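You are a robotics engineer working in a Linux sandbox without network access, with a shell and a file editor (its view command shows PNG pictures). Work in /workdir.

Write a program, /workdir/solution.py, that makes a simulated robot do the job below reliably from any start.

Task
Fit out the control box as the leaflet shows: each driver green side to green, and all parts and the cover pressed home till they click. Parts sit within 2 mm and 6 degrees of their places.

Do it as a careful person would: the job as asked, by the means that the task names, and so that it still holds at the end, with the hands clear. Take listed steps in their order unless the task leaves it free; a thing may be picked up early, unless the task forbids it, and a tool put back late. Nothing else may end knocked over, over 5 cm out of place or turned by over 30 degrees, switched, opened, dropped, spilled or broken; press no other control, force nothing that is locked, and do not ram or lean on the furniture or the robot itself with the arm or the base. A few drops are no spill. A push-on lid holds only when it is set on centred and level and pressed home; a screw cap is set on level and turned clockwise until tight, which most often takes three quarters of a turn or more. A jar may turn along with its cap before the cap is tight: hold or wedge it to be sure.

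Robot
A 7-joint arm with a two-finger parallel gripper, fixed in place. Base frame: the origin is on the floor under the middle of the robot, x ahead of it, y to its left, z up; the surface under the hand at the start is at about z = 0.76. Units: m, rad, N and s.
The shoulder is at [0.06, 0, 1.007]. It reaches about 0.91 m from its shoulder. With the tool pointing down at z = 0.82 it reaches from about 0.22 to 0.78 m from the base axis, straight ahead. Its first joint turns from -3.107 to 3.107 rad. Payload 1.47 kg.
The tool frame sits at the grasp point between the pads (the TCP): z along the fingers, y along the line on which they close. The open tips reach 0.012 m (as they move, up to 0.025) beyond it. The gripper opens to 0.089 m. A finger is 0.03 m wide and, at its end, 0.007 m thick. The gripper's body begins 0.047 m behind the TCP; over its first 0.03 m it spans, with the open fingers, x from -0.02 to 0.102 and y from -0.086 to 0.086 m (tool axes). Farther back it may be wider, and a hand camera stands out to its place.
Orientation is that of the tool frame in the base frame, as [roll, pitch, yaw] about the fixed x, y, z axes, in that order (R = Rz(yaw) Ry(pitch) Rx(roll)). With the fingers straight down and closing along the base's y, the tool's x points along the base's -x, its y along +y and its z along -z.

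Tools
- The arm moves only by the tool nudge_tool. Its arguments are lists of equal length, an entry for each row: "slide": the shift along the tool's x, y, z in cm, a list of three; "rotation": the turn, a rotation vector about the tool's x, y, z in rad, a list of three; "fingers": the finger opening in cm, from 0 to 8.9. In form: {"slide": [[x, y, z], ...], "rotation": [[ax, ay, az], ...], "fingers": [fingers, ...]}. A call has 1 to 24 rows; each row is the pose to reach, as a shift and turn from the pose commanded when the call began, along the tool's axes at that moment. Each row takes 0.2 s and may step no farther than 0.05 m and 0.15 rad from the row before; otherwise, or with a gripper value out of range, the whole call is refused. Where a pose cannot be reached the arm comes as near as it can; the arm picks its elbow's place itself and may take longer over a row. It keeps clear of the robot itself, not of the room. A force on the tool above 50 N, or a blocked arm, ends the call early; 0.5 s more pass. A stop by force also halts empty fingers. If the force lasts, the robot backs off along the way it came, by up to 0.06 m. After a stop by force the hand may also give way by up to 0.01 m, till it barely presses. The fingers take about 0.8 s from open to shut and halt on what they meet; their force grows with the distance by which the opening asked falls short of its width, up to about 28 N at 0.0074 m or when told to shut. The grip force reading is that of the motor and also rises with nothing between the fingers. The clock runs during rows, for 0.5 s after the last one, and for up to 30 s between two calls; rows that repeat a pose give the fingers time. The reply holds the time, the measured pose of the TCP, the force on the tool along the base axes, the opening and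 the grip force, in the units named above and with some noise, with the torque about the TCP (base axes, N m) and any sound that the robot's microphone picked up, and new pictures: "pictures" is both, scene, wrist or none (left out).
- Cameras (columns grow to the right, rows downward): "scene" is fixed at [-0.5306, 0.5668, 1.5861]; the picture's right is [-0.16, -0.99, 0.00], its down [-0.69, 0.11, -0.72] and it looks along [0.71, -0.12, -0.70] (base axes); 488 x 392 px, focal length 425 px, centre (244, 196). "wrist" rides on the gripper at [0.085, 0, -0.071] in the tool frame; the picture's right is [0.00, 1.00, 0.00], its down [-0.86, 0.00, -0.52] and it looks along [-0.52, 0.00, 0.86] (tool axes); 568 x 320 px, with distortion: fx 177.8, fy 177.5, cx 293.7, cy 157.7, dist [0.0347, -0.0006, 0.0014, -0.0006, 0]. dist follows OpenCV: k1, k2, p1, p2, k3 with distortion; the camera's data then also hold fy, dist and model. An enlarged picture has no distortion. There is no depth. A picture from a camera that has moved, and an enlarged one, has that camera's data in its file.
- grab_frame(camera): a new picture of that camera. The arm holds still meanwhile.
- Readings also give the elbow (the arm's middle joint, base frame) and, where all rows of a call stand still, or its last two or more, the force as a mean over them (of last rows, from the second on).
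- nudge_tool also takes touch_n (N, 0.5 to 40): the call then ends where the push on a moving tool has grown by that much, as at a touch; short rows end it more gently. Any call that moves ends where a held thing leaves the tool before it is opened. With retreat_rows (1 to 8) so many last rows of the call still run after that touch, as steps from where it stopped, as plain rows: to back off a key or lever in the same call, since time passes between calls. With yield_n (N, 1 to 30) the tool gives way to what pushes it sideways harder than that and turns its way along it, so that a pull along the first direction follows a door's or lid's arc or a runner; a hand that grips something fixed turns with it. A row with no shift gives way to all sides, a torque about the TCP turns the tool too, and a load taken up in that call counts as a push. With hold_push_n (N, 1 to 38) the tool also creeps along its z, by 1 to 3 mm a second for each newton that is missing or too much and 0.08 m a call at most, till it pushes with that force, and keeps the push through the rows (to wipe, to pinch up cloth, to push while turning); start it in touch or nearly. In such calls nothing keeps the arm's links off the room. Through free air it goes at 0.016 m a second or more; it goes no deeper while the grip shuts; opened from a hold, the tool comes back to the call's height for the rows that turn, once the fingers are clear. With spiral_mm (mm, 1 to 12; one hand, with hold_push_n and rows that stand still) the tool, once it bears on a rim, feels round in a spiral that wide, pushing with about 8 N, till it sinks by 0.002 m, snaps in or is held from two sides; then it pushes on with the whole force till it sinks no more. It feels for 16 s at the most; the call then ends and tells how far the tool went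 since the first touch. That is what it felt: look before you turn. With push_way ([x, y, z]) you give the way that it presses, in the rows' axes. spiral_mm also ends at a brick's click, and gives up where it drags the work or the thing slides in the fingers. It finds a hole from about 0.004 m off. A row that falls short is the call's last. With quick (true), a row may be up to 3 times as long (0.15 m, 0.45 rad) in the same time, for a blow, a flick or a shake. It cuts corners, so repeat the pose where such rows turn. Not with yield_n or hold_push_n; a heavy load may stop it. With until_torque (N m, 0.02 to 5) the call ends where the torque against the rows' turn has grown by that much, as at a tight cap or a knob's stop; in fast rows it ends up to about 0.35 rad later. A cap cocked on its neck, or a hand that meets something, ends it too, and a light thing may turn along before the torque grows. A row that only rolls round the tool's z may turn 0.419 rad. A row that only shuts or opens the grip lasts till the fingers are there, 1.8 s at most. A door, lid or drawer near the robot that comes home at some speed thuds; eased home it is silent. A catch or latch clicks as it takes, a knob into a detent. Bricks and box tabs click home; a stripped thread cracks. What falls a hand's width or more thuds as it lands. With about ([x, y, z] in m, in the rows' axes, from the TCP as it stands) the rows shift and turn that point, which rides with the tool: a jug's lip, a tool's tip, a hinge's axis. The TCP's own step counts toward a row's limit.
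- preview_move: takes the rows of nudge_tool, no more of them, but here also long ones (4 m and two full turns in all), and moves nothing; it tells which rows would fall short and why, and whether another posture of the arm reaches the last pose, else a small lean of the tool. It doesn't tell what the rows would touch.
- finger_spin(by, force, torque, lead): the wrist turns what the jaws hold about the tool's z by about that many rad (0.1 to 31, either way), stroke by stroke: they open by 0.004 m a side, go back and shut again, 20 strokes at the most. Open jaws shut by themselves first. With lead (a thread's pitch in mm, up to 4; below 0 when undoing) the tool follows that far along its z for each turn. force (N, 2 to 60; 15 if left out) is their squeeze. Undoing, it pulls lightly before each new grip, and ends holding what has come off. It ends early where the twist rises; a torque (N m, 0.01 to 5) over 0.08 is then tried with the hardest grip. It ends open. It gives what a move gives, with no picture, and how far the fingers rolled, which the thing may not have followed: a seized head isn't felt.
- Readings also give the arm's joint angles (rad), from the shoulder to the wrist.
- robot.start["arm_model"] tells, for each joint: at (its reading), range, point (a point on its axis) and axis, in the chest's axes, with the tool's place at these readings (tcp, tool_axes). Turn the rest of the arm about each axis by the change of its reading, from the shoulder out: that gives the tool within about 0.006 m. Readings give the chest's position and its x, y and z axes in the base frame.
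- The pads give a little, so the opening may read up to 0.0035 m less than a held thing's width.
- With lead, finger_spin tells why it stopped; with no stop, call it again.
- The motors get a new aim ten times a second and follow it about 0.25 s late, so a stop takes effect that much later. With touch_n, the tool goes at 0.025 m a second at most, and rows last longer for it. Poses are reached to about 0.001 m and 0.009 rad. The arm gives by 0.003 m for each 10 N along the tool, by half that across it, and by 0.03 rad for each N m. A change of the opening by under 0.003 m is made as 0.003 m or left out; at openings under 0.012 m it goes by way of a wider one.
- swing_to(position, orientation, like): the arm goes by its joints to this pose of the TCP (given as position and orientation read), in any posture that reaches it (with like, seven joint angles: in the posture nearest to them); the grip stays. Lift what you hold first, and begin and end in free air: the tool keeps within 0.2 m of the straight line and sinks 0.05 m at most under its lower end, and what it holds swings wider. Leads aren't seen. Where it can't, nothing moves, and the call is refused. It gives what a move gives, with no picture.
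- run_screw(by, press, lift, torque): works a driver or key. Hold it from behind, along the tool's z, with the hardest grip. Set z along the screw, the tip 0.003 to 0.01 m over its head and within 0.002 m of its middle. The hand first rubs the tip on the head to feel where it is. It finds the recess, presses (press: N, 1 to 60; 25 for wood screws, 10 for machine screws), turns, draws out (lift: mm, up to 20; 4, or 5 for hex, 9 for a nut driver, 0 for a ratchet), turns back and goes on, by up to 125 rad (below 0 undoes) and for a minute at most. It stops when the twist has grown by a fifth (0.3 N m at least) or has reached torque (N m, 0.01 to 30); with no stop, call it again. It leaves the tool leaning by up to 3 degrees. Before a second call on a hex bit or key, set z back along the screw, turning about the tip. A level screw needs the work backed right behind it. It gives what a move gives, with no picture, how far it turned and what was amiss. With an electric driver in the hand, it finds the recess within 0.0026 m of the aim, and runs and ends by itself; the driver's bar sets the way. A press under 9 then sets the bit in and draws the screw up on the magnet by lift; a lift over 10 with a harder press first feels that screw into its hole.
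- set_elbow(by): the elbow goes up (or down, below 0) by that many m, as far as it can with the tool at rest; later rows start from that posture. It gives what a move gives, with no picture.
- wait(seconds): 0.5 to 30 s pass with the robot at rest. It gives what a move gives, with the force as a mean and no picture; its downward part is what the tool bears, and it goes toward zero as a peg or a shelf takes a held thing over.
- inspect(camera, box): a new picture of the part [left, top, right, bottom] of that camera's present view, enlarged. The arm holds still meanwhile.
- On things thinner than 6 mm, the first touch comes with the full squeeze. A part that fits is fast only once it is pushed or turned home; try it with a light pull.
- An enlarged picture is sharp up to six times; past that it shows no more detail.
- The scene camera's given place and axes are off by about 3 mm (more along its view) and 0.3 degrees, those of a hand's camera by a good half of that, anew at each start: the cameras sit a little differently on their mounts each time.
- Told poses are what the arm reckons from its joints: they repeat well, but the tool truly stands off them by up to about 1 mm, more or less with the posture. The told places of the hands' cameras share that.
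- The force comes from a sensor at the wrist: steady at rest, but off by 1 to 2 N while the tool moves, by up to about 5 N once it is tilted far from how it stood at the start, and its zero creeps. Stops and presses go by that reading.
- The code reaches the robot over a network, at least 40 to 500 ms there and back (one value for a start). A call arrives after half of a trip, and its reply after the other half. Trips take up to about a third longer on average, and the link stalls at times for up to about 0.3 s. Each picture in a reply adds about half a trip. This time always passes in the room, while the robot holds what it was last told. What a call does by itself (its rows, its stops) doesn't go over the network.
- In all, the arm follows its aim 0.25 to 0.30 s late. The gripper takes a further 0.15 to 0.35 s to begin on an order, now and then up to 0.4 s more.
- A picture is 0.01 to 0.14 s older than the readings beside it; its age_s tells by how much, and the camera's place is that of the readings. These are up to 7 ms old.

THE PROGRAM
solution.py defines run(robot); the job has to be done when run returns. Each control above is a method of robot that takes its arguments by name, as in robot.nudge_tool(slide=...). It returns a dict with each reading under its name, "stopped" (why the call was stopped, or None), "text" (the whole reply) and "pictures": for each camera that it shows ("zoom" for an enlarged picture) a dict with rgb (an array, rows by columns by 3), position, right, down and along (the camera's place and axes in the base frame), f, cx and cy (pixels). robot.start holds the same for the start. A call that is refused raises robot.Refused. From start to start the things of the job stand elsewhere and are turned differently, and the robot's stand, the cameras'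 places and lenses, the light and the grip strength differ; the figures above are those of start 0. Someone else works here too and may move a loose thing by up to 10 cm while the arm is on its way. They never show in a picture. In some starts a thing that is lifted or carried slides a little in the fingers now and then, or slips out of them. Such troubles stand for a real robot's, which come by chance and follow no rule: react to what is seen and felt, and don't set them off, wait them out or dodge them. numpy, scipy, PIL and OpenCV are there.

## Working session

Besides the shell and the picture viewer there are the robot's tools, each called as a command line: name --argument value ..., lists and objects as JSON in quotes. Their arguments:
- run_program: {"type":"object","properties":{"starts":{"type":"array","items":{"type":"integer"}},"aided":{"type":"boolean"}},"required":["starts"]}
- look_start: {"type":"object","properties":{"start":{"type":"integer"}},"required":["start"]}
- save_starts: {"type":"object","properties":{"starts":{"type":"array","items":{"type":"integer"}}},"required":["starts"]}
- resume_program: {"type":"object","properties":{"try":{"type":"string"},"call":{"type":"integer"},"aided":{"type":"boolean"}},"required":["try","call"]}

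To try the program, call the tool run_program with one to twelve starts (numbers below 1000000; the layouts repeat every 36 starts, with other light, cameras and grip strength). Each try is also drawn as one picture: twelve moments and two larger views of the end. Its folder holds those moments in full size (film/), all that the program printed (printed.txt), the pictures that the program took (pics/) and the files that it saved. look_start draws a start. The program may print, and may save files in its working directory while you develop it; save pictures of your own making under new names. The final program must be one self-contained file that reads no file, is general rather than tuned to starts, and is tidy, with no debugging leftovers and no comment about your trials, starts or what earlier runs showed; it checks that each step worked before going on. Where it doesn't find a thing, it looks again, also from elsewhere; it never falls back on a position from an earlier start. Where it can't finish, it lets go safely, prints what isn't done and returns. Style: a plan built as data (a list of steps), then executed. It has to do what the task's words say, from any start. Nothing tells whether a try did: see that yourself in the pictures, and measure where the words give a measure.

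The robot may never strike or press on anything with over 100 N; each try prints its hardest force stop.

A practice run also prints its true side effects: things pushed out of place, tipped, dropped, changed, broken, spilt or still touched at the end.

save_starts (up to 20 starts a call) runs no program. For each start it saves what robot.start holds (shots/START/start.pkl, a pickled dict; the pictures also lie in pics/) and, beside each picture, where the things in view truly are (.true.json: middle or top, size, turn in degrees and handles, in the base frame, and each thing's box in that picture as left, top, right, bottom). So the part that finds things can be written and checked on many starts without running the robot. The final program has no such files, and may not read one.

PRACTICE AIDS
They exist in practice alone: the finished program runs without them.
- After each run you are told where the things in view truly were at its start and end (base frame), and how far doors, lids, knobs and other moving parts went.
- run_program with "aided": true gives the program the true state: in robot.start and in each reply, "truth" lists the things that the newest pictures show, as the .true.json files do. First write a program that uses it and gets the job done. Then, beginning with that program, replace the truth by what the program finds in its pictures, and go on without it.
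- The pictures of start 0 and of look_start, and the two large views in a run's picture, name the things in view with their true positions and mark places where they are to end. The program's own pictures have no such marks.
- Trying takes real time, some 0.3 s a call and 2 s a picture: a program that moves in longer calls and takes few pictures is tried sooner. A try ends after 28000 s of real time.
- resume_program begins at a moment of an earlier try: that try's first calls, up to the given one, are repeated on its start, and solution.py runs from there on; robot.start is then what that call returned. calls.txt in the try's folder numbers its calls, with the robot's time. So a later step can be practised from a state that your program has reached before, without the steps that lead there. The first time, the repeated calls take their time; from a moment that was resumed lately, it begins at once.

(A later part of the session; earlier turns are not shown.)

run_program --starts '[0,38,39,41,46,54]' --aided true

```text
start 0: the program ran to its end; ended at 1645 s after 894 calls; force stops 0; side effects: none; picture: runs/037_start0/film.png
truly, at the start (base frame, m): control box middle [0.481, 0.289, 0.774], turned -41.0 degrees; motor driver middle [0.391, 0.234, 0.767], turned 50.0 degrees; motor driver middle [0.159, 0.446, 0.767], turned 176.0 degrees; motor driver middle [0.563, 0.233, 0.767], turned 171.0 degrees; extruder driver middle [0.354, 0.297, 0.767], turned 59.0 degrees; ten-amp fuse middle [0.47, 0.438, 0.762], turned 22.0 degrees; bed relay middle [0.362, 0.533, 0.768], turned 76.0 degrees; fan cover middle [0.644, 0.138, 0.789], turned 122.0 degrees; flux brush middle [0.548, 0.393, 0.769], turned -45.0 degrees; sensor board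 middle [0.739, 0.23, 0.764], turned -40.0 degrees; test cradle clamp middle [0.631, 0.43, 0.847], turned to 105.0 degrees (shut 0.0, open 105.0); tweezers middle [0.817, 0.131, 0.763], turned 43.0 degrees; test cradle middle [0.682, 0.386, 0.776], turned -45.0 degrees
truly, at the end (base frame, m): control box middle [0.481, 0.289, 0.774], turned -41.0 degrees; motor driver middle [0.464, 0.337, 0.793], turned -41.0 degrees; motor driver middle [0.509, 0.298, 0.792], turned -41.0 degrees; motor driver middle [0.487, 0.317, 0.793], turned -41.0 degrees; extruder driver middle [0.532, 0.278, 0.792], turned -41.0 degrees; ten-amp fuse middle [0.434, 0.302, 0.79], turned -41.0 degrees; bed relay middle [0.479, 0.262, 0.797], turned 139.0 degrees; fan cover middle [0.481, 0.289, 0.806], turned 139.0 degrees; flux brush middle [0.548, 0.393, 0.769], turned -45.0 degrees; test cradle clamp middle [0.631, 0.43, 0.847], turned to 105.0 degrees (shut 0.0, open 105.0); lithium cell middle [0.515, 0.472, 0.769], turned -40.0 degrees; test cradle middle [0.682, 0.386, 0.776], turned -45.0 degrees; antistatic holder middle [0.319, 0.447, 0.766], turned -45.0 degrees; lithium cell middle [0.566, 0.509, 0.769], turned -40.0 degrees; black test lead middle [0.679, 0.469, 0.775]; sensor board middle [0.748, 0.241, 0.764], turned -41.0 degrees
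truly, parts that move: test cradle clamp turns from 0 (shut) to 105 (open) degrees: 105 at the start, 105 to 105 on the way, 105 at the end; bench power supply volts dial turns from 0 (shut) to 270 (open) degrees: 0 at the start, 0 to 0 on the way, 0 at the end; reflow hot plate power switch turns from -12 (shut) to 12 (open) degrees: -12 at the start, -12 to -12 on the way, -12 at the end; reflow hot plate start button slides from 0 (shut) to 3 (open) mm: -0 at the start, -0 to -0 on the way, -0 at the end; bench power supply power switch turns from -12 (shut) to 12 (open) degrees: -12 at the start, -12 to -12 on the way, -12 at the end; soldering station power switch turns from -12 (shut) to 12 (open) degrees: -12 at the start, -12 to -12 on the way, -12 at the end; soldering station heat dial turns from 0 (shut) to 180 (open) degrees: 0 at the start, 0 to 0 on the way, 0 at the end; cell charger test button slides from 0 (shut) to 3 (open) mm: -0 at the start, -0 to -0 on the way, -0 at the end

start 38: the program ran to its end; ended at 1089 s after 569 calls; force stops 0; side effects: none; picture: runs/037_start38/film.png
truly, at the start (base frame, m): control box middle [0.611, 0.025, 0.774], turned 75.0 degrees; motor driver middle [0.477, 0.246, 0.767], turned -27.0 degrees; motor driver middle [0.659, 0.267, 0.767], turned -96.0 degrees; motor driver middle [0.69, 0.193, 0.767], turned -14.0 degrees; extruder driver middle [0.509, 0.319, 0.767], turned 17.0 degrees; ten-amp fuse middle [0.529, 0.136, 0.762], turned -22.0 degrees; twenty-amp fuse middle [0.592, 0.213, 0.767], turned 71.0 degrees; bed relay middle [0.477, 0.068, 0.768], turned -152.0 degrees; fan cover middle [0.567, -0.178, 0.789], turned 102.0 degrees; antistatic holder middle [0.592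, 0.24, 0.766], turned -90.0 degrees; driver board middle [0.755, 0.24, 0.764], turned -82.0 degrees; lithium cell middle [0.748, 0.119, 0.769], turned -85.0 degrees; flux brush middle [0.715, 0.04, 0.769], turned -90.0 degrees; solder reel middle [0.762, 0.34, 0.796], turned -90.0 degrees; soldering station power switch middle [0.81, 0.396, 0.819], turned to -12.0 degrees (shut -12.0, open 12.0); lithium cell middle [0.811, 0.109, 0.769], turned -85.0 degrees
truly, at the end (base frame, m): control box middle [0.611, 0.025, 0.774], turned 75.0 degrees; motor driver middle [0.575, -0.012, 0.792], turned 75.0 degrees; motor driver middle [0.59, 0.046, 0.793], turned 75.0 degrees; motor driver middle [0.582, 0.017, 0.793], turned 75.0 degrees; extruder driver middle [0.598, 0.075, 0.793], turned 75.0 degrees; ten-amp fuse middle [0.619, -0.024, 0.791], turned 75.0 degrees; twenty-amp fuse middle [0.626, 0.003, 0.79], turned 74.0 degrees; bed relay middle [0.635, 0.034, 0.797], turned -105.0 degrees; fan cover middle [0.611, 0.025, 0.806], turned 75.0 degrees; flux brush middle [0.715, 0.04, 0.769], turned -90.0 degrees; test cradle clamp middle [0.8, 0.007, 0.847], turned to 105.0 degrees (shut 0.0, open 105.0); lithium cell middle [0.748, 0.119, 0.769], turned -85.0 degrees; test cradle middle [0.805, -0.06, 0.776], turned -90.0 degrees; lithium cell middle [0.811, 0.109, 0.769], turned -85.0 degrees; antistatic holder middle [0.592, 0.24, 0.766], turned -90.0 degrees; black test lead middle [0.862, 0.001, 0.775]
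truly, parts that move: soldering station power switch turns from -12 (shut) to 12 (open) degrees: -12 at the start, -12 to -12 on the way, -12 at the end; test cradle clamp turns from 0 (shut) to 105 (open) degrees: 105 at the start, 105 to 105 on the way, 105 at the end; bench power supply volts dial turns from 0 (shut) to 270 (open) degrees: 0 at the start, 0 to 0 on the way, 0 at the end; soldering station heat dial turns from 0 (shut) to 180 (open) degrees: 0 at the start, 0 to 0 on the way, 0 at the end

start 39: the program ran to its end; ended at 1773 s after 810 calls; force stops 1, the hardest at 50 N; side effects: none; picture: runs/037_start39/film.png
truly, at the start (base frame, m): control box middle [0.672, 0.05, 0.774], turned 178.0 degrees; motor driver middle [0.556, 0.244, 0.767], turned -48.0 degrees; motor driver middle [0.691, 0.317, 0.771], turned 35.0 degrees; motor driver middle [0.736, 0.246, 0.767], turned -122.0 degrees; extruder driver middle [0.771, -0.071, 0.767], turned 107.0 degrees; ten-amp fuse middle [0.688, 0.281, 0.767], turned 48.0 degrees; twenty-amp fuse middle [0.52, -0.003, 0.762], turned 128.0 degrees; bed relay middle [0.558, 0.099, 0.768], turned -37.0 degrees; fan cover middle [0.613, -0.121, 0.789], turned -163.0 degrees
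truly, at the end (base frame, m): control box middle [0.671, 0.05, 0.774], turned 178.0 degrees; motor driver middle [0.716, 0.024, 0.792], turned 178.0 degrees; motor driver middle [0.656, 0.026, 0.793], turned 178.0 degrees; motor driver middle [0.686, 0.025, 0.793], turned 178.0 degrees; extruder driver middle [0.626, 0.027, 0.792], turned 178.0 degrees; ten-amp fuse middle [0.717, 0.07, 0.79], turned 178.0 degrees; twenty-amp fuse middle [0.689, 0.071, 0.79], turned -2.0 degrees; bed relay middle [0.656, 0.072, 0.797], turned -2.0 degrees; fan cover middle [0.671, 0.05, 0.806], turned 178.0 degrees; flux brush middle [0.765, 0.04, 0.769], turned -90.0 degrees; test cradle clamp middle [0.85, 0.007, 0.847], turned to 105.0 degrees (shut 0.0, open 105.0); lithium cell middle [0.798, 0.119, 0.769], turned -85.0 degrees; antistatic holder middle [0.643, 0.236, 0.766], turned -86.0 degrees; lithium cell middle [0.861, 0.109, 0.769], turned -85.0 degrees; test cradle middle [0.855, -0.06, 0.776], turned -90.0 degrees; driver board middle [0.805, 0.24, 0.764], turned -82.0 degrees
truly, parts that move: test cradle clamp turns from 0 (shut) to 105 (open) degrees: 105 at the start, 105 to 105 on the way, 105 at the end; soldering station power switch turns from -12 (shut) to 12 (open) degrees: -12 at the start, -12 to -12 on the way, -12 at the end; soldering station heat dial turns from 0 (shut) to 180 (open) degrees: 0 at the start, 0 to 0 on the way, 0 at the end; heat gun trigger slides from 0 (shut) to 8 (open) mm: -0 at the start, -0 to -0 on the way, -0 at the end; bench power supply power switch turns from -12 (shut) to 12 (open) degrees: -12 at the start, -12 to -12 on the way, -12 at the end; bench power supply volts dial turns from 0 (shut) to 270 (open) degrees: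 0 at the start, 0 to 0 on the way, 0 at the end; reflow hot plate power switch turns from -12 (shut) to 12 (open) degrees: -12 at the start, -12 to -12 on the way, -12 at the end

start 41: the program ran to its end; ended at 1227 s after 653 calls; force stops 0; side effects: none; picture: runs/037_start41/film.png
truly, at the start (base frame, m): control box middle [0.621, 0.073, 0.774], turned -158.0 degrees; motor driver middle [0.571, 0.243, 0.767], turned 13.0 degrees; motor driver middle [0.637, 0.226, 0.772], turned -37.0 degrees; motor driver middle [0.542, 0.294, 0.767], turned -113.0 degrees; extruder driver middle [0.764, 0.275, 0.767], turned -10.0 degrees; ten-amp fuse middle [0.713, 0.272, 0.762], turned 140.0 degrees; twenty-amp fuse middle [0.537, 0.214, 0.762], turned 23.0 degrees; bed relay middle [0.723, 0.196, 0.768], turned -47.0 degrees; fan cover middle [0.59, -0.112, 0.789], turned -79.0 degrees; flux brush middle [0.765, 0.09, 0.769], turned -90.0 degrees; antistatic holder middle [0.642, 0.29, 0.766], turned -90.0 degrees; test cradle clamp middle [0.85, 0.057, 0.847], turned to 105.0 degrees (shut 0.0, open 105.0); lithium cell middle [0.798, 0.169, 0.769], turned -85.0 degrees; test cradle middle [0.855, -0.01, 0.776], turned -90.0 degrees; sensor board middle [0.785, -0.16, 0.764], turned -85.0 degrees; lithium cell middle [0.861, 0.159, 0.769], turned -85.0 degrees
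truly, at the end (base frame, m): control box middle [0.621, 0.073, 0.774], turned -158.0 degrees; motor driver middle [0.672, 0.066, 0.793], turned -158.0 degrees; motor driver middle [0.616, 0.044, 0.793], turned -158.0 degrees; motor driver middle [0.644, 0.055, 0.792], turned -158.0 degrees; extruder driver middle [0.588, 0.033, 0.792], turned -158.0 degrees; ten-amp fuse middle [0.655, 0.109, 0.79], turned -159.0 degrees; twenty-amp fuse middle [0.629, 0.098, 0.79], turned -158.0 degrees; bed relay middle [0.599, 0.086, 0.797], turned 22.0 degrees; fan cover middle [0.621, 0.073, 0.806], turned 22.0 degrees; flux brush middle [0.765, 0.09, 0.769], turned -90.0 degrees; test cradle clamp middle [0.85, 0.057, 0.847], turned to 105.0 degrees (shut 0.0, open 105.0); lithium cell middle [0.798, 0.169, 0.769], turned -85.0 degrees; antistatic holder middle [0.642, 0.29, 0.766], turned -90.0 degrees; test cradle middle [0.855, -0.01, 0.776], turned -90.0 degrees; lithium cell middle [0.861, 0.159, 0.769], turned -85.0 degrees; driver board middle [0.806, 0.29, 0.764], turned -82.0 degrees
truly, parts that move: test cradle clamp turns from 0 (shut) to 105 (open) degrees: 105 at the start, 105 to 105 on the way, 105 at the end; soldering station power switch turns from -12 (shut) to 12 (open) degrees: -12 at the start, -12 to -12 on the way, -12 at the end; heat gun trigger slides from 0 (shut) to 8 (open) mm: -0 at the start, -0 to -0 on the way, -0 at the end; soldering station heat dial turns from 0 (shut) to 180 (open) degrees: 0 at the start, 0 to 0 on the way, 0 at the end

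start 46: the program ran to its end; ended at 1407 s after 722 calls; force stops 0; side effects: none; picture: runs/037_start46/film.png
truly, at the start (base frame, m): control box middle [0.75, -0.022, 0.774], turned -101.0 degrees; motor driver middle [0.629, 0.015, 0.767], turned -77.0 degrees; motor driver middle [0.65, 0.242, 0.767], turned -141.0 degrees; motor driver middle [0.654, 0.104, 0.767], turned -26.0 degrees; extruder driver middle [0.735, 0.087, 0.772], turned 29.0 degrees; ten-amp fuse middle [0.874, -0.129, 0.762], turned -106.0 degrees; twenty-amp fuse middle [0.643, -0.098, 0.762], turned 135.0 degrees; bed relay middle [0.843, 0.103, 0.768], turned -149.0 degrees; fan cover middle [0.716, -0.225, 0.789], turned -107.0 degrees; antistatic holder middle [0.755, 0.17, 0.766], turned -91.0 degrees; control box leaflet middle [0.741, 0.528, 0.893], turned -85.0 degrees
truly, at the end (base frame, m): control box middle [0.717, -0.022, 0.774], turned -101.0 degrees; motor driver middle [0.739, -0.042, 0.793], turned -101.0 degrees; motor driver middle [0.745, -0.012, 0.792], turned -101.0 degrees; motor driver middle [0.75, 0.017, 0.794], turned -101.0 degrees; extruder driver middle [0.733, -0.071, 0.793], turned -101.0 degrees; ten-amp fuse middle [0.705, 0.026, 0.79], turned -101.0 degrees; bed relay middle [0.693, -0.034, 0.797], turned 79.0 degrees; fan cover middle [0.717, -0.022, 0.806], turned -101.0 degrees; flux brush middle [0.865, -0.01, 0.769], turned -90.0 degrees; test cradle clamp middle [0.95, -0.043, 0.847], turned to 105.0 degrees (shut 0.0, open 105.0); antistatic holder middle [0.754, 0.168, 0.766], turned -91.0 degrees; lithium cell middle [0.898, 0.069, 0.769], turned -85.0 degrees; test cradle middle [0.955, -0.11, 0.776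], turned -90.0 degrees; lithium cell middle [0.961, 0.059, 0.769], turned -85.0 degrees; black banana plug middle [0.993, -0.09, 0.793], turned -90.0 degrees; red banana plug middle [0.993, -0.13, 0.793], turned -90.0 degrees
truly, parts that move: test cradle clamp turns from 0 (shut) to 105 (open) degrees: 105 at the start, 105 to 105 on the way, 105 at the end; soldering station heat dial turns from 0 (shut) to 180 (open) degrees: 0 at the start, 0 to 0 on the way, 0 at the end; reflow hot plate power switch turns from -12 (shut) to 12 (open) degrees: -12 at the start, -12 to -12 on the way, -12 at the end

start 54: the program ran to its end; ended at 1213 s after 627 calls; force stops 0; side effects: none; picture: runs/037_start54/film.png
truly, at the start (base frame, m): control box middle [0.581, 0.031, 0.774], turned -85.0 degrees; motor driver middle [0.655, 0.271, 0.768], turned 120.0 degrees; motor driver middle [0.45, 0.251, 0.767], turned 10.0 degrees; motor driver middle [0.529, 0.336, 0.768], turned 69.0 degrees; extruder driver middle [0.442, 0.326, 0.767], turned 79.0 degrees; ten-amp fuse middle [0.499, 0.023, 0.762], turned -58.0 degrees; twenty-amp fuse middle [0.424, 0.008, 0.762], turned -180.0 degrees; bed relay middle [0.629, 0.217, 0.768], turned 59.0 degrees; fan cover middle [0.535, -0.232, 0.789], turned 109.0 degrees; sensor board middle [0.685, -0.21, 0.764], turned -85.0 degrees
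truly, at the end (base frame, m): control box middle [0.581, 0.031, 0.774], turned -85.0 degrees; motor driver middle [0.607, 0.019, 0.792], turned -85.0 degrees; motor driver middle [0.604, 0.048, 0.793], turned -85.0 degrees; motor driver middle [0.602, 0.078, 0.793], turned -85.0 degrees; extruder driver middle [0.61, -0.011, 0.792], turned -84.0 degrees; ten-amp fuse middle [0.556, 0.074, 0.79], turned -84.0 degrees; bed relay middle [0.561, 0.013, 0.797], turned 95.0 degrees; fan cover middle [0.581, 0.031, 0.806], turned 95.0 degrees; flux brush middle [0.665, 0.04, 0.769], turned -90.0 degrees; test cradle clamp middle [0.75, 0.007, 0.847], turned to 105.0 degrees (shut 0.0, open 105.0); lithium cell middle [0.698, 0.119, 0.769], turned -85.0 degrees; test cradle middle [0.755, -0.06, 0.776], turned -90.0 degrees; lithium cell middle [0.761, 0.109, 0.769], turned -85.0 degrees; antistatic holder middle [0.542, 0.24, 0.766], turned -90.0 degrees; black test lead middle [0.812, 0.001, 0.775]; bench power supply volts dial middle [0.844, -0.038, 0.822], turned to 0.0 degrees (shut 0.0, open 270.0)
truly, parts that move: test cradle clamp turns from 0 (shut) to 105 (open) degrees: 105 at the start, 105 to 105 on the way, 105 at the end; soldering station power switch turns from -12 (shut) to 12 (open) degrees: -12 at the start, -12 to -12 on the way, -12 at the end; soldering station heat dial turns from 0 (shut) to 180 (open) degrees: 0 at the start, 0 to 0 on the way, 0 at the end; bench power supply volts dial turns from 0 (shut) to 270 (open) degrees: 0 at the start, 0 to 0 on the way, 0 at the end
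```

```bash
cd /workdir; bash dev/brief.sh 037 | grep -v "^[A-Za-z0-9 ]*\[t=" | cut -c1-170
```

```text
#### 037_start0
    stage [692. -16. 760.] head 1.09 edge [277. 277. 760.] cover [645. 142. 760.] box [481. 289. 760.] mount [ 1.4 -0.7  3.5]
    examine [359. 300. 768.] 0.35 [351. 292. 769.] tilt 102 head 59 err 0.7,0 pic 21
    SHOVE [341. 574. 762.] -> [398. 540. 762.] z [-0.59  0.33 -0.73]
    MOVED bed relay [362. 533. 768.] -> [382. 516. 768.] call 418
    grasp 10.0 tip [394. 536. 762.] z [-0.06  0.04 -1.  ] cam 1.0 open 28/18 cov 0.54 strain 0.0 risk 0.6 3.2
    MOVED bed relay [382. 516. 768.] -> [716. -30. 768.] call 439
    examine [690. -18. 763.] 0.00   pic 35
    grasp 10.4 tip [394. 536. 762.] z [-0.06  0.04 -1.  ] cam 1.0 open 28/18 cov 0.36 strain 0.0 risk 0.0 3.2
    STOP stopped in row 2: the held thing left the tool; the commanded pose is  [] tip [394. 536. 762.] F [ 0.11 -0.76  0.4 ] w 0.0
    >>   stopped in row 2: the held thing left the tool [t=886 call 464]
    grasp 16.7 tip [419. 516. 762.] z [-0.06  0.04 -1.  ] cam 1.0 open 23/18 cov 0.41 strain 0.0 risk 1.7 6.5
    ...
    examine [721. 240. 768.] 0.15 [741. 231. 765.] tilt 72 head 140 err 270.8,-18 pic 51
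    examine [745. 222. 768.] 0.19 [747. 218. 772.] tilt 26 head 49 err 257.4,-64 pic 52
    examine [745. 222. 768.] 0.27 [739. 230. 770.] tilt 87 head 141 err 270.7,-3 pic 53
    >>   the fingers don't hold it as they should [t=1331 call 698]
    examine [732. 237. 770.] 0.14 [736. 244. 764.] tilt 1 head 49 err 278.7,-89 pic 54
    examine [739. 252. 768.] 0.20 [748. 243. 767.] tilt 37 head 135 err 281.3,-53 pic 55
    examine [739. 252. 768.] 0.19 [748. 243. 767.] tilt 38 head 135 err 281.0,-52 pic 56
    examine [759. 236. 768.] 0.13 [732. 252. 766.] tilt 0 head 140 err 285.9,-90 pic 57
    examine [733. 252. 768.] 0.21 [746. 250. 767.] tilt 13 head -131 err 282.5,-77 pic 58
    ...
    early touch 7.5 [-0.3 -1.9 -0.9]
    >> END cpu 161 rss 535 [(-1, -1), (-1, -1), (-1, -1)] [t=1644 call 894]
#### 037_start38
    stage [ 526. -440.  760.] head 0.30 edge [440.   0. 760.] cover [ 564. -175.  760.] box [611.  25. 760.] mount [ 0.1 -0.8 -3.1]
    >>   the fingers don't hold it as they should [t=364 call 188]
    examine [659. 267. 767.] 0.00   pic 14
    held 0.13 d [-0.1  0.   0. ] [ 0.1 -0.1 -0.2] pic 26
    held 0.12 d [ 0.1 -0.   0. ] [-0.1  0.2 -0.1] pic 27
    sits True share 0.59 sup 0.26 [ 0. -1.  1.] pic 46
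    early touch 7.5 [-0.4  0.   0. ]
    >> END cpu 85 rss 395 [(-1, -1), (-1, -1), (-1, -1)] [t=1089 call 569]
#### 037_start39
    stage [ 578. -440.  760.] head 0.30 edge [492.   0. 760.] cover [ 613. -123.  760.] box [671.  51. 760.] mount [-1.6  0.4 -0.5]
    held 0.32 d [-0.4 -0.  -0.5] [-0.1  6.9  0. ] pic 12
    press (False, np.float64(0.1)) z0 794.7 0.1@5 0.1@8 0.1@10 0.1@13 0.1@15 0.1@18 0.2@20 0.2@25 side 4
    examine [690. 320. 768.] 0.32 [696. 314. 769.] tilt 87 head 146 err 1.5,3 pic 16
    >>   out of reach [t=473 call 212]
    early touch 12.4 [-0.3  0.   1. ]
    put_aside
    SHOVE [773. -76. 768.] -> [769. -61. 768.] z [ 0.38  0.11 -0.92]
    held 0.29 d [ 0.   0.  -2.6] [-0.2  8.2 -0.1] pic 28
    held 0.18 d [-0.1  0.   0.1] [-0.   0.1 -0.1] pic 29
    held 0.14 d [-0.  0.  0.] [ 0.  -0.1 -0. ] pic 30
    press (False, np.float64(0.1)) z0 794.1 0.0@4 0.0@7 0.0@10 0.0@14 0.0@17 0.1@21 side 2
    held 0.15 d [ 0.1 -0.1 -0.2] [ 0.   1.1 -0.1] pic 31
    held 0.15 d [ 0.1  0.  -0.1] [-0.1  0.1 -0. ] pic 32
    press (False, np.float64(0.1)) z0 793.9 0.0@3 0.0@7 0.0@9 0.0@15 0.1@17 0.1@21 side 3
    held 0.15 d [ 0.2 -0.1 -0.2] [ 0.1  0.3 -0.1] pic 33
    ...
    SHOVE [690. 284. 767.] -> [720. 284. 767.] z [ 0.01 -0.   -1.  ]
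    STOP stopped in row 15: the held thing left the tool; the commanded pose is [] tip [ 656. -213.  821.] F [0.4 0.9 0.2] w 0.0
    >>   stopped in row 15: the held thing left the tool [t=1276 call 572]
    STOP stopped in row 10: the held thing left the tool; the commanded pose is [] tip [559. -52. 832.] F [0.4 1.2 0.6] w 0.0
    >>   stopped in row 10: the held thing left the tool [t=1451 call 652]
    examine [562. -53. 768.] 0.00   pic 53
    STOP stopped in row 18: the held thing left the tool; the commanded pose is [] tip [ 566. -370.  806.] F [0.1 1.  0.4] w 0.0
    >>   stopped in row 18: the held thing left the tool [t=1505 call 677]
    examine [ 568. -370.  768.] 0.00   pic 54
    examine [ 557. -309.  768.] 0.24 [ 558. -312.  783.] tilt 175 head -3  pic 55
    examine [ 557. -309.  768.] 0.29 [ 558. -311.  785.] tilt 180 head 178  pic 56
    STOP stopped in row 3: the force on the tool passed its limit at 50 N (the  ['heard: snap'] tip [663.  73. 793.] F [ 1.58  1.24 29.6 ] w 22.4
    held 0.19 d [-0.1 -0.5 -0.9] [-0.1 -0.6 -0.1] pic 65
    early touch 7.5 [0.3 1.2 0.3]
    >> END cpu 130 rss 421 [(-1, -1), (-1, -1), (-1, -1)] [t=1773 call 810]
#### 037_start41
    stage [ 578. -420.  760.] head 0.45 edge [492.   0. 760.] cover [ 591. -112.  760.] box [621.  73. 760.] mount [-0.6  0.4  0.3]
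    STOP stopped in row 11: the held thing left the tool; the commanded pose is [] tip [ 575. -422.  806.] F [ 0.22 -0.13 -0.33] w 0.0
    >>   stopped in row 11: the held thing left the tool [t=70 call 39]
    examine [ 572. -423.  768.] 0.00   pic 0
    examine [542. 294. 768.] 0.31 [545. 299. 768.] tilt 102 head -114 err 0.5,0 pic 8
    >>   the fingers don't hold it as they should [t=265 call 141]
    examine [542. 294. 767.] 0.00   pic 8
    examine [561. 367. 768.] 0.35 [565. 374. 768.] tilt 102 head -117 err 0.4,0 pic 9
    early touch 7.8 [0.2 0.3 0.1]
    examine [ 589. -420.  771.] 0.34 [ 590. -420.  765.] tilt 0 head 48 err 0.7,0 pic 18
    held 0.19 d [ 0.2 -0.  -0.1] [-0.  -0.4  0.1] pic 21
    examine [590. 452. 768.] 0.00   pic 22
    examine [577. 455. 768.] 0.00   pic 22
    examine [762. 270. 768.] 0.27 [758. 276. 768.] tilt 102 head -10 err 0.4,0 pic 23
    STOP stopped in row 10: the held thing left the tool; the commanded pose is [] tip [611. 115. 816.] F [ 0.4  0.4 -0.2] w 0.0
    >>   stopped in row 10: the held thing left the tool [t=930 call 487]
    examine [613. 117. 768.] 0.00   pic 37
    held 0.45 d [ 1.3 -0.1 -1.5] [ 0.   4.6 -0. ] pic 46
    held 0.17 d [ 0.6  0.1 -0. ] [ 0.   0.3 -0.4] pic 51
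    early touch 7.2 [0.2 0.4 0. ]
    >> END cpu 98 rss 397 [(-1, -1), (-1, -1), (-1, -1)] [t=1227 call 653]
#### 037_start46
    stage [ 654. -360.  760.] head 0.60 edge [592.   0. 760.] cover [ 716. -225.  760.] box [750. -22. 760.] mount [ 0.1 -1.7 -3. ]
    MOVED control box [750. -22. 774.] -> [717. -22. 774.] call 33
    >>   the fingers don't hold it as they should [t=100 call 56]
    early touch 7.5 [0.  0.1 0.6]
    press (False, np.float64(3.8)) z0 792.5 -0.0@3 0.5@6 1.4@7 1.5@11 3.6@10 3.6@12 3.7@16 3.7@18 3.7@22 3.7@24 3.7@27 3.8@29 3.8@33 3.8@34 3.8@39 3.8@39 3.8@40 side 3
    examine [838.  84. 768.] 0.00   pic 22
    examine [899. 239. 768.] 0.05 [899. 261. 782.] tilt 169 head -91 err 239.7,67 pic 23
    SHOVE [731.  84. 774.] -> [727.  69. 773.] z [ 0.18  0.66 -0.73]
    SHORT 4 0.01 q [ 0.05  0.92  0.11  1.15 -0.1   1.06 -1.08] twist 1.13 tip [736.  77. 777.] call 356
    >>   the hand came down on something [t=857 call 437]
    SHOVE [ 874. -131.  762.] -> [814. -71. 762.] z [ 0.48 -0.49 -0.73]
    >>   out of reach [t=943 call 473]
    early touch 9.9 [-0.9 -0.1  1.4]
    put_aside
    >>   out of reach [t=1217 call 617]
    early touch 10.0 [-1.2 -0.8  2.6]
    put_aside
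    early touch 7.6 [-1.3 -0.5  1.1]
    >> END cpu 118 rss 402 [(-1, -1), (-1, -1), (-1, -1)] [t=1407 call 722]
#### 037_start54
    stage [ 474. -420.  760.] head 0.30 edge [388.   0. 760.] cover [ 535. -233.  760.] box [581.  32. 760.] mount [-1.   0.  -1.8]
    examine [526. 336. 768.] 0.31 [531. 343. 770.] tilt 90 head -111 err 2.7,10 WRONG pic 0
    >>   the fingers don't hold it as they should [t=224 call 117]
    examine [449. 251. 767.] 0.00   pic 7
    examine [656. 278. 768.] 0.33 [649. 270. 771.] tilt 120 head 31 err 1.8,1 pic 15
    examine [ 470. -422.  768.] 0.31 [ 471. -420.  771.] tilt 120 head 158 err 0.9,1 pic 16
    examine [ 470. -422.  768.] 0.35 [ 474. -420.  771.] tilt 120 head -163 err 1.1,1 pic 17
    examine [ 483. -421.  776.] 0.34 [ 497. -415.  770.] tilt 96 head 24 err 1.7,1 pic 18
    examine [448. 326. 768.] 0.29 [440. 321. 768.] tilt 102 head 79 err 1.1,0 pic 25
    held 0.56 d [-1.5 -0.3 -2. ] [-0.1 -2.8 -0.1] pic 46
    early touch 8.1 [-0.3  0.6  0.3]
    >> END cpu 103 rss 399 [(-1, -1), (-1, -1), (-1, -1)] [t=1213 call 627]
```

```bash
cd /workdir && wc -l src/*.py && ls runs | tail -20
```

```text
  180 src/a_geom.py
   70 src/b_shapes.py
  397 src/c_vision.py
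  263 src/d_arm.py
  310 src/e_room.py
  452 src/f_hand.py
  228 src/g_job.py
   39 src/z_main.py
 1939 total
029_start15
030_start12
030_start13
030_start16
030_start17
030_start18
030_start19
031_start18
032_start16
033_start12
034_start0
034_start37
035_start1
036_start1
037_start0
037_start38
037_start39
037_start41
037_start46
037_start54
```

```bash
cd /workdir && cat src/g_job.py src/z_main.py
```

```text
# ---------------------------------------------------------------- the job

class Job:
    """The steps that the plan is made of."""

    def __init__(self, robot):
        self.arm = Arm(robot)
        self.room = Room(self.arm)
        self.hand = Hand(self.arm, self.room)
        self.drawn = self.closed = False
        self.mishaps = 0

    def look_round(self):
        self.arm.grip(32)
        self.room.overview()
        self.room.survey()
        self.room.measure_box()
        self.hand.choose_stage()
        self.room.stale, self.mishaps = False, 0

    def recover(self):
        """Free the hand after a mishap, and look round again if things may have moved."""
        self.hand.recover()
        self.mishaps += 1
        if self.hand.stage is not None and (self.room.stale or self.mishaps > 3):
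            self.look_round()

    def draw_box_near(self):
        """If a socket is too far to be reached from straight above, slide the box a little by its nearest one."""
        arm, room, hand = self.arm, self.room, self.hand
        box = room.poses[BOX]
        farthest = max((carry(box, part.seat[:3, 3]) for part in PARTS), key=lambda seat: gap(seat, arm.shoulder))
        short = gap(farthest, arm.shoulder) - 690
        if short < 8 or self.drawn:
            return
        grasps = []
        for part, sign in product(PARTS[:4], (1, -1)):
            seat = box @ part.seat
            cheeks = carry(seat, [lattice([-8, 0, 8], [side * 12.55], [-5, -1]) for side in (-1, 1)])
            grasp = Grasp(seat @ tool_at(-6 * Z, grip_axes(sign * Y)), 32, 25.1, cheeks)
            grasps.append((grasp, abs(part.seat[0, 3]) / 30))
        hand.take_from_above(hand.choose(grasps)[0], BOX, box)
        pull, self.drawn = shift(min(short, 40) * unit((arm.shoulder - farthest) * [1, 1, 0])), True
        try:
            arm.follow(glide(arm.aim, pull @ arm.aim, pace=3), touch_n=15)
        finally:
            hand.let_go()
        hand.start_afresh()
        room.locate(BOX)
        room.survey()

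    # ------------------------------------------------------------ the parts

    def box_view(self, point, size=115):
        """A picture of the box around a point of it, past the fingers and the part that they hold."""
        arm, room, hand = self.arm, self.room, self.hand
        others = [(fingers_shape(hand.grasp.width), arm.pose)] + room.parts()
        if room.carried is not COVER:
            others.append((room.carried, arm.pose @ hand.held))
        return arm.look(carry(room.poses[BOX], point), size, others)

    def see_box(self, views, least=0.22):
        """Measure the box with the hand turned as it will work, so that the camera's errors cancel."""
        boxes = [self.room.poses[BOX] @ shift(3 * way) for way in AROUND]
        boxes = [fit(BOX, box, views, (3, 2, 1.2, 0.8, 0.6), (20, 20, 1, 0.002, 0.002, 0.5)) for box in boxes]
        box = max(boxes, key=lambda pose: support(BOX, pose, views, 1))
        if support(BOX, box, views, 1) < least:
            return False
        self.room.poses[BOX] = box
        return True

    def tool_over(self, seat, offset):
        """The tool's pose that has the held thing at an offset from its seat in the box."""
        return self.room.poses[BOX] @ seat @ shift(offset) @ inverse(self.hand.held)

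    def line_up(self, part):
        """Bring the held part over its socket; gives its seat, turned as suits the hand."""
        arm, room, hand = self.arm, self.room, self.hand
        seats = [part.seat] if part.keyed else [part.seat @ flip for flip in FLIPS]
        tools = [self.tool_over(seat, 0 * Z) for seat in seats]
        seat = seats[room.best(tools, [hand.seat_cost(tool) for tool in tools])]
        middle = 0.7 * seat[:3, 3]
        for _ in range(2):
            above = self.tool_over(seat, (PIN + 36) * Z)
            back = [shift(-way * above[:3, 0]) @ above for way in (30, 15, 0)]
            room.travel(back[room.best(back, [0, 1, 2])])
            hand.check_hold()
            hand.see_held(part.shape)
            view = self.box_view(middle)
            if self.see_box([view]):
                break
            room.locate(BOX)
        arm.move(self.tool_over(seat, (PIN + 30) * Z), pace=15)
        arm.move(self.tool_over(seat, (PIN + 12) * Z), pace=10)
        if not self.see_box([view, self.box_view(middle)]):
            raise Trouble("the box is not where it was seen")
        return seat

    def touch_off(self, part, seat):
        """Touch the socket's rim with the pins: that tells how far they are from the camera."""
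        arm, hand = self.arm, self.hand
        hand.check_hold()
        hand.see_held(part.shape)
        if abs(hand.held[2, 2]) < 0.85:
            raise Trouble(f"the {part.name} has turned in the fingers")
        arm.move(self.tool_over(seat, [0, 2.7, PIN + 5]), pace=10)
        if not arm.feel(self.tool_over(seat, [0, 2.7, PIN - 4]), 2.5):
            raise Trouble("the pins missed the socket")
        eye, pose = hand.see_held(part.shape), arm.pose @ hand.held
        sight = unit(carry(pose, -PIN * Z) - eye)
        height = part.shape.lowest(inverse(self.room.poses[BOX] @ seat) @ pose) - 0.3
        hand.held = inverse(arm.pose) @ shift(-sight * height / sight[2]) @ pose
        arm.rise(3)

    def plug_in(self, part):
        """Put the held part's pins in their slots, push and let go; tells whether it clicked."""
        arm, hand = self.arm, self.hand
        seat = self.line_up(part)
        for aside in (0, 0, 1.1, -1.1, 2.2, -2.2):
            self.touch_off(part, seat)
            arm.move(self.tool_over(seat, [aside, 0, PIN + 2]))
            arm.feel(self.tool_over(seat, [aside, 0, PIN - 4]), 4)
            clicked, sunk = arm.press(40, PIN + 2, balk=20)
            if clicked or sunk > 1.3:
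                hand.let_go()
                return clicked
            arm.rise(8)
        raise Trouble("the pins won't go in")

    def press_home(self, part):
        """Press on a part that stands in its socket with the shut fingertips; tells whether it is home."""
        arm, room = self.arm, self.room
        seat = room.poses[BOX] @ part.seat
        top = carry(seat, [0, 3 * part.keyed, part.shape.hi[:, 2].max()])
        tools = [tool_at(top, tool_axes(heading(seat[:3, 0])) @ flip) for flip in FLIPS]
        tool = tools[room.best(tools, [-(t[:3, 0] @ arm.pose[:3, 0]) for t in tools])]
        room.travel(shift(16 * Z) @ tool)
        arm.grip(0)
        home = False
        if arm.feel(shift(-3 * Z) @ tool) and arm.tip[2] < top[2] + PIN + 4:
            home = arm.press(46, PIN)[0] or abs(arm.tip[2] - top[2] + 0.6) < 1.4
        arm.rise(30)
        arm.grip(30)
        return home

    def sits(self, part):
        """Whether a picture shows the part on its socket."""
        arm = self.arm
        seat = self.room.poses[BOX] @ part.seat
        view = arm.look(carry(seat, part.shape.middle), 55, [(fingers_shape(arm.width), arm.pose)] + self.room.parts())
        return share_of_colour(part.shape, seat, view, part.colour) > 0.5

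    def fit_part(self, part):
        room, hand = self.room, self.hand
        pose = hand.find(part)
        off = inverse(room.poses[BOX] @ part.seat) @ pose
        seen, clicked = gap(off[:3, 3], 0) < 2 and off[2, 3] < 4 and min(off[2, 2], abs(off[0, 0])) > 0.99, False
        if not seen:
            hand.take_upright(part, pose)
            clicked = self.plug_in(part)
        hand.last_seen = carry(room.poses[BOX] @ part.seat, part.shape.middle)
        # Two of three signs must agree: the click, a picture, and a press from above.
        if not ((clicked and self.sits(part)) or (self.press_home(part) and (clicked or seen or self.sits(part)))):
            raise Trouble(f"the {part.name} is not home")
        room.fitted.append(part)
        hand.start_afresh()
        self.mishaps = 0

    # ------------------------------------------------------------ the cover

    def fan_grasp(self, pose):
        """The best way to take the cover by its fan, with the fingertips on its top."""
        room, grasps, costs = self.room, [], []
        for quarter, lean in product(range(4), np.arange(-4, 5) * 0.12):
            side = turn(quarter * np.pi / 2 * Z)
            grip = side @ tool_at(44.6 * Z, grip_axes(Y, lean), TIP + 15 * np.sign(lean) * X)
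            cheeks = carry(pose @ side, [lattice([-12, 0, 12], [y], [47, 50, 54]) for y in (-20, 20)])
            ends = [room.poses[BOX] @ COVER_SEAT @ shift(50 * Z) @ flip @ grip for flip in FLIPS]
            grasps.append(Grasp(pose @ grip, 54, 40, cheeks))
            costs.append(min(map(self.arm.strain, ends)) + 15 * abs(lean) + 10 * abs((pose @ grip)[2, 1])
                         + 2 * sum(np.allclose(pose @ grip, tool, atol=0.1, rtol=0.01) for tool in self.hand.failed))
        return grasps[room.best([grasp.tool for grasp in grasps], costs)]

    def hold_over_box(self):
        """Bring the held cover over the box; gives its seat, turned as suits the hand."""
        seats = [COVER_SEAT @ flip for flip in FLIPS]
        tools = [self.tool_over(seat, 50 * Z) for seat in seats]
        best = self.room.best(tools, [0, 0])
        self.room.travel(tools[best])
        self.hand.check_hold()
        self.hand.see_held(COVER)
        return seats[best]

    def box_stayed(self):
        """Whether the box, seen dimly through the held cover, still stands where it was measured."""
        box = self.room.poses[BOX]
        seen = self.see_box([self.box_view(BOX.middle, 170)], 0.09) and gap(self.room.poses[BOX][:3, 3], box[:3, 3]) < 4
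        self.room.poses[BOX] = box
        return seen

    def close_box(self):
        arm, room, hand = self.arm, self.room, self.hand
        if self.closed:
            return
        pose = room.locate(COVER)
        hand.take_from_above(self.fan_grasp(pose), COVER, pose, 3)
        arm.rise(20 if pose[2, 3] < BENCH + 3 else 55)
        seat = self.hold_over_box()
        if not self.box_stayed():
            room.locate(BOX)
            seat = self.hold_over_box()
        for aside in AROUND:
            arm.move(self.tool_over(seat, 1.5 * aside + 10 * Z), pace=8)
            hand.check_hold()
            hand.see_held(COVER)
            arm.move(self.tool_over(seat, 1.5 * aside + 8 * Z))
            if not arm.feel(self.tool_over(seat, 1.5 * aside - 6 * Z)):
                raise Trouble("the cover missed the box")
            self.closed = arm.press(46, 8)[0]
            if self.closed:
                hand.let_go()
                return
        raise Trouble("the cover won't click")

    def withdraw(self):
        self.arm.rise_to(150)


# ---------------------------------------------------------------- the plan

Step = namedtuple("Step", "name action arguments tries")

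PLAN = [
    Step("look the bench over", Job.look_round, (), 3),
    Step("bring the box within reach", Job.draw_box_near, (), 3),
    *[Step(f"fit the {part.name}", Job.fit_part, (part,), 14) for part in PARTS],
    Step("put on the cover", Job.close_box, (), 8),
    Step("take the hand away", Job.withdraw, (), 2),
]


def succeeds(action, robot, tries):
    """Try an action until it goes through; tells whether it did."""
    for _ in range(tries):
        try:
            action()
            return True
        except (Trouble, ValueError, robot.Refused) as trouble:
            print(f"  {trouble}")
    return False


def run(robot):
    job = Job(robot)
    for index, step in enumerate(PLAN):
        print(step.name)
        for _ in range(step.tries):
            if succeeds(lambda: step.action(job, *step.arguments), robot, 1):
                break
            succeeds(job.recover, robot, 4)
        else:
            succeeds(job.withdraw, robot, 2)
            print("Not done:", "; ".join(left.name for left in PLAN[index:-1]))
            return
    print("The control box is fitted out and closed.")
```

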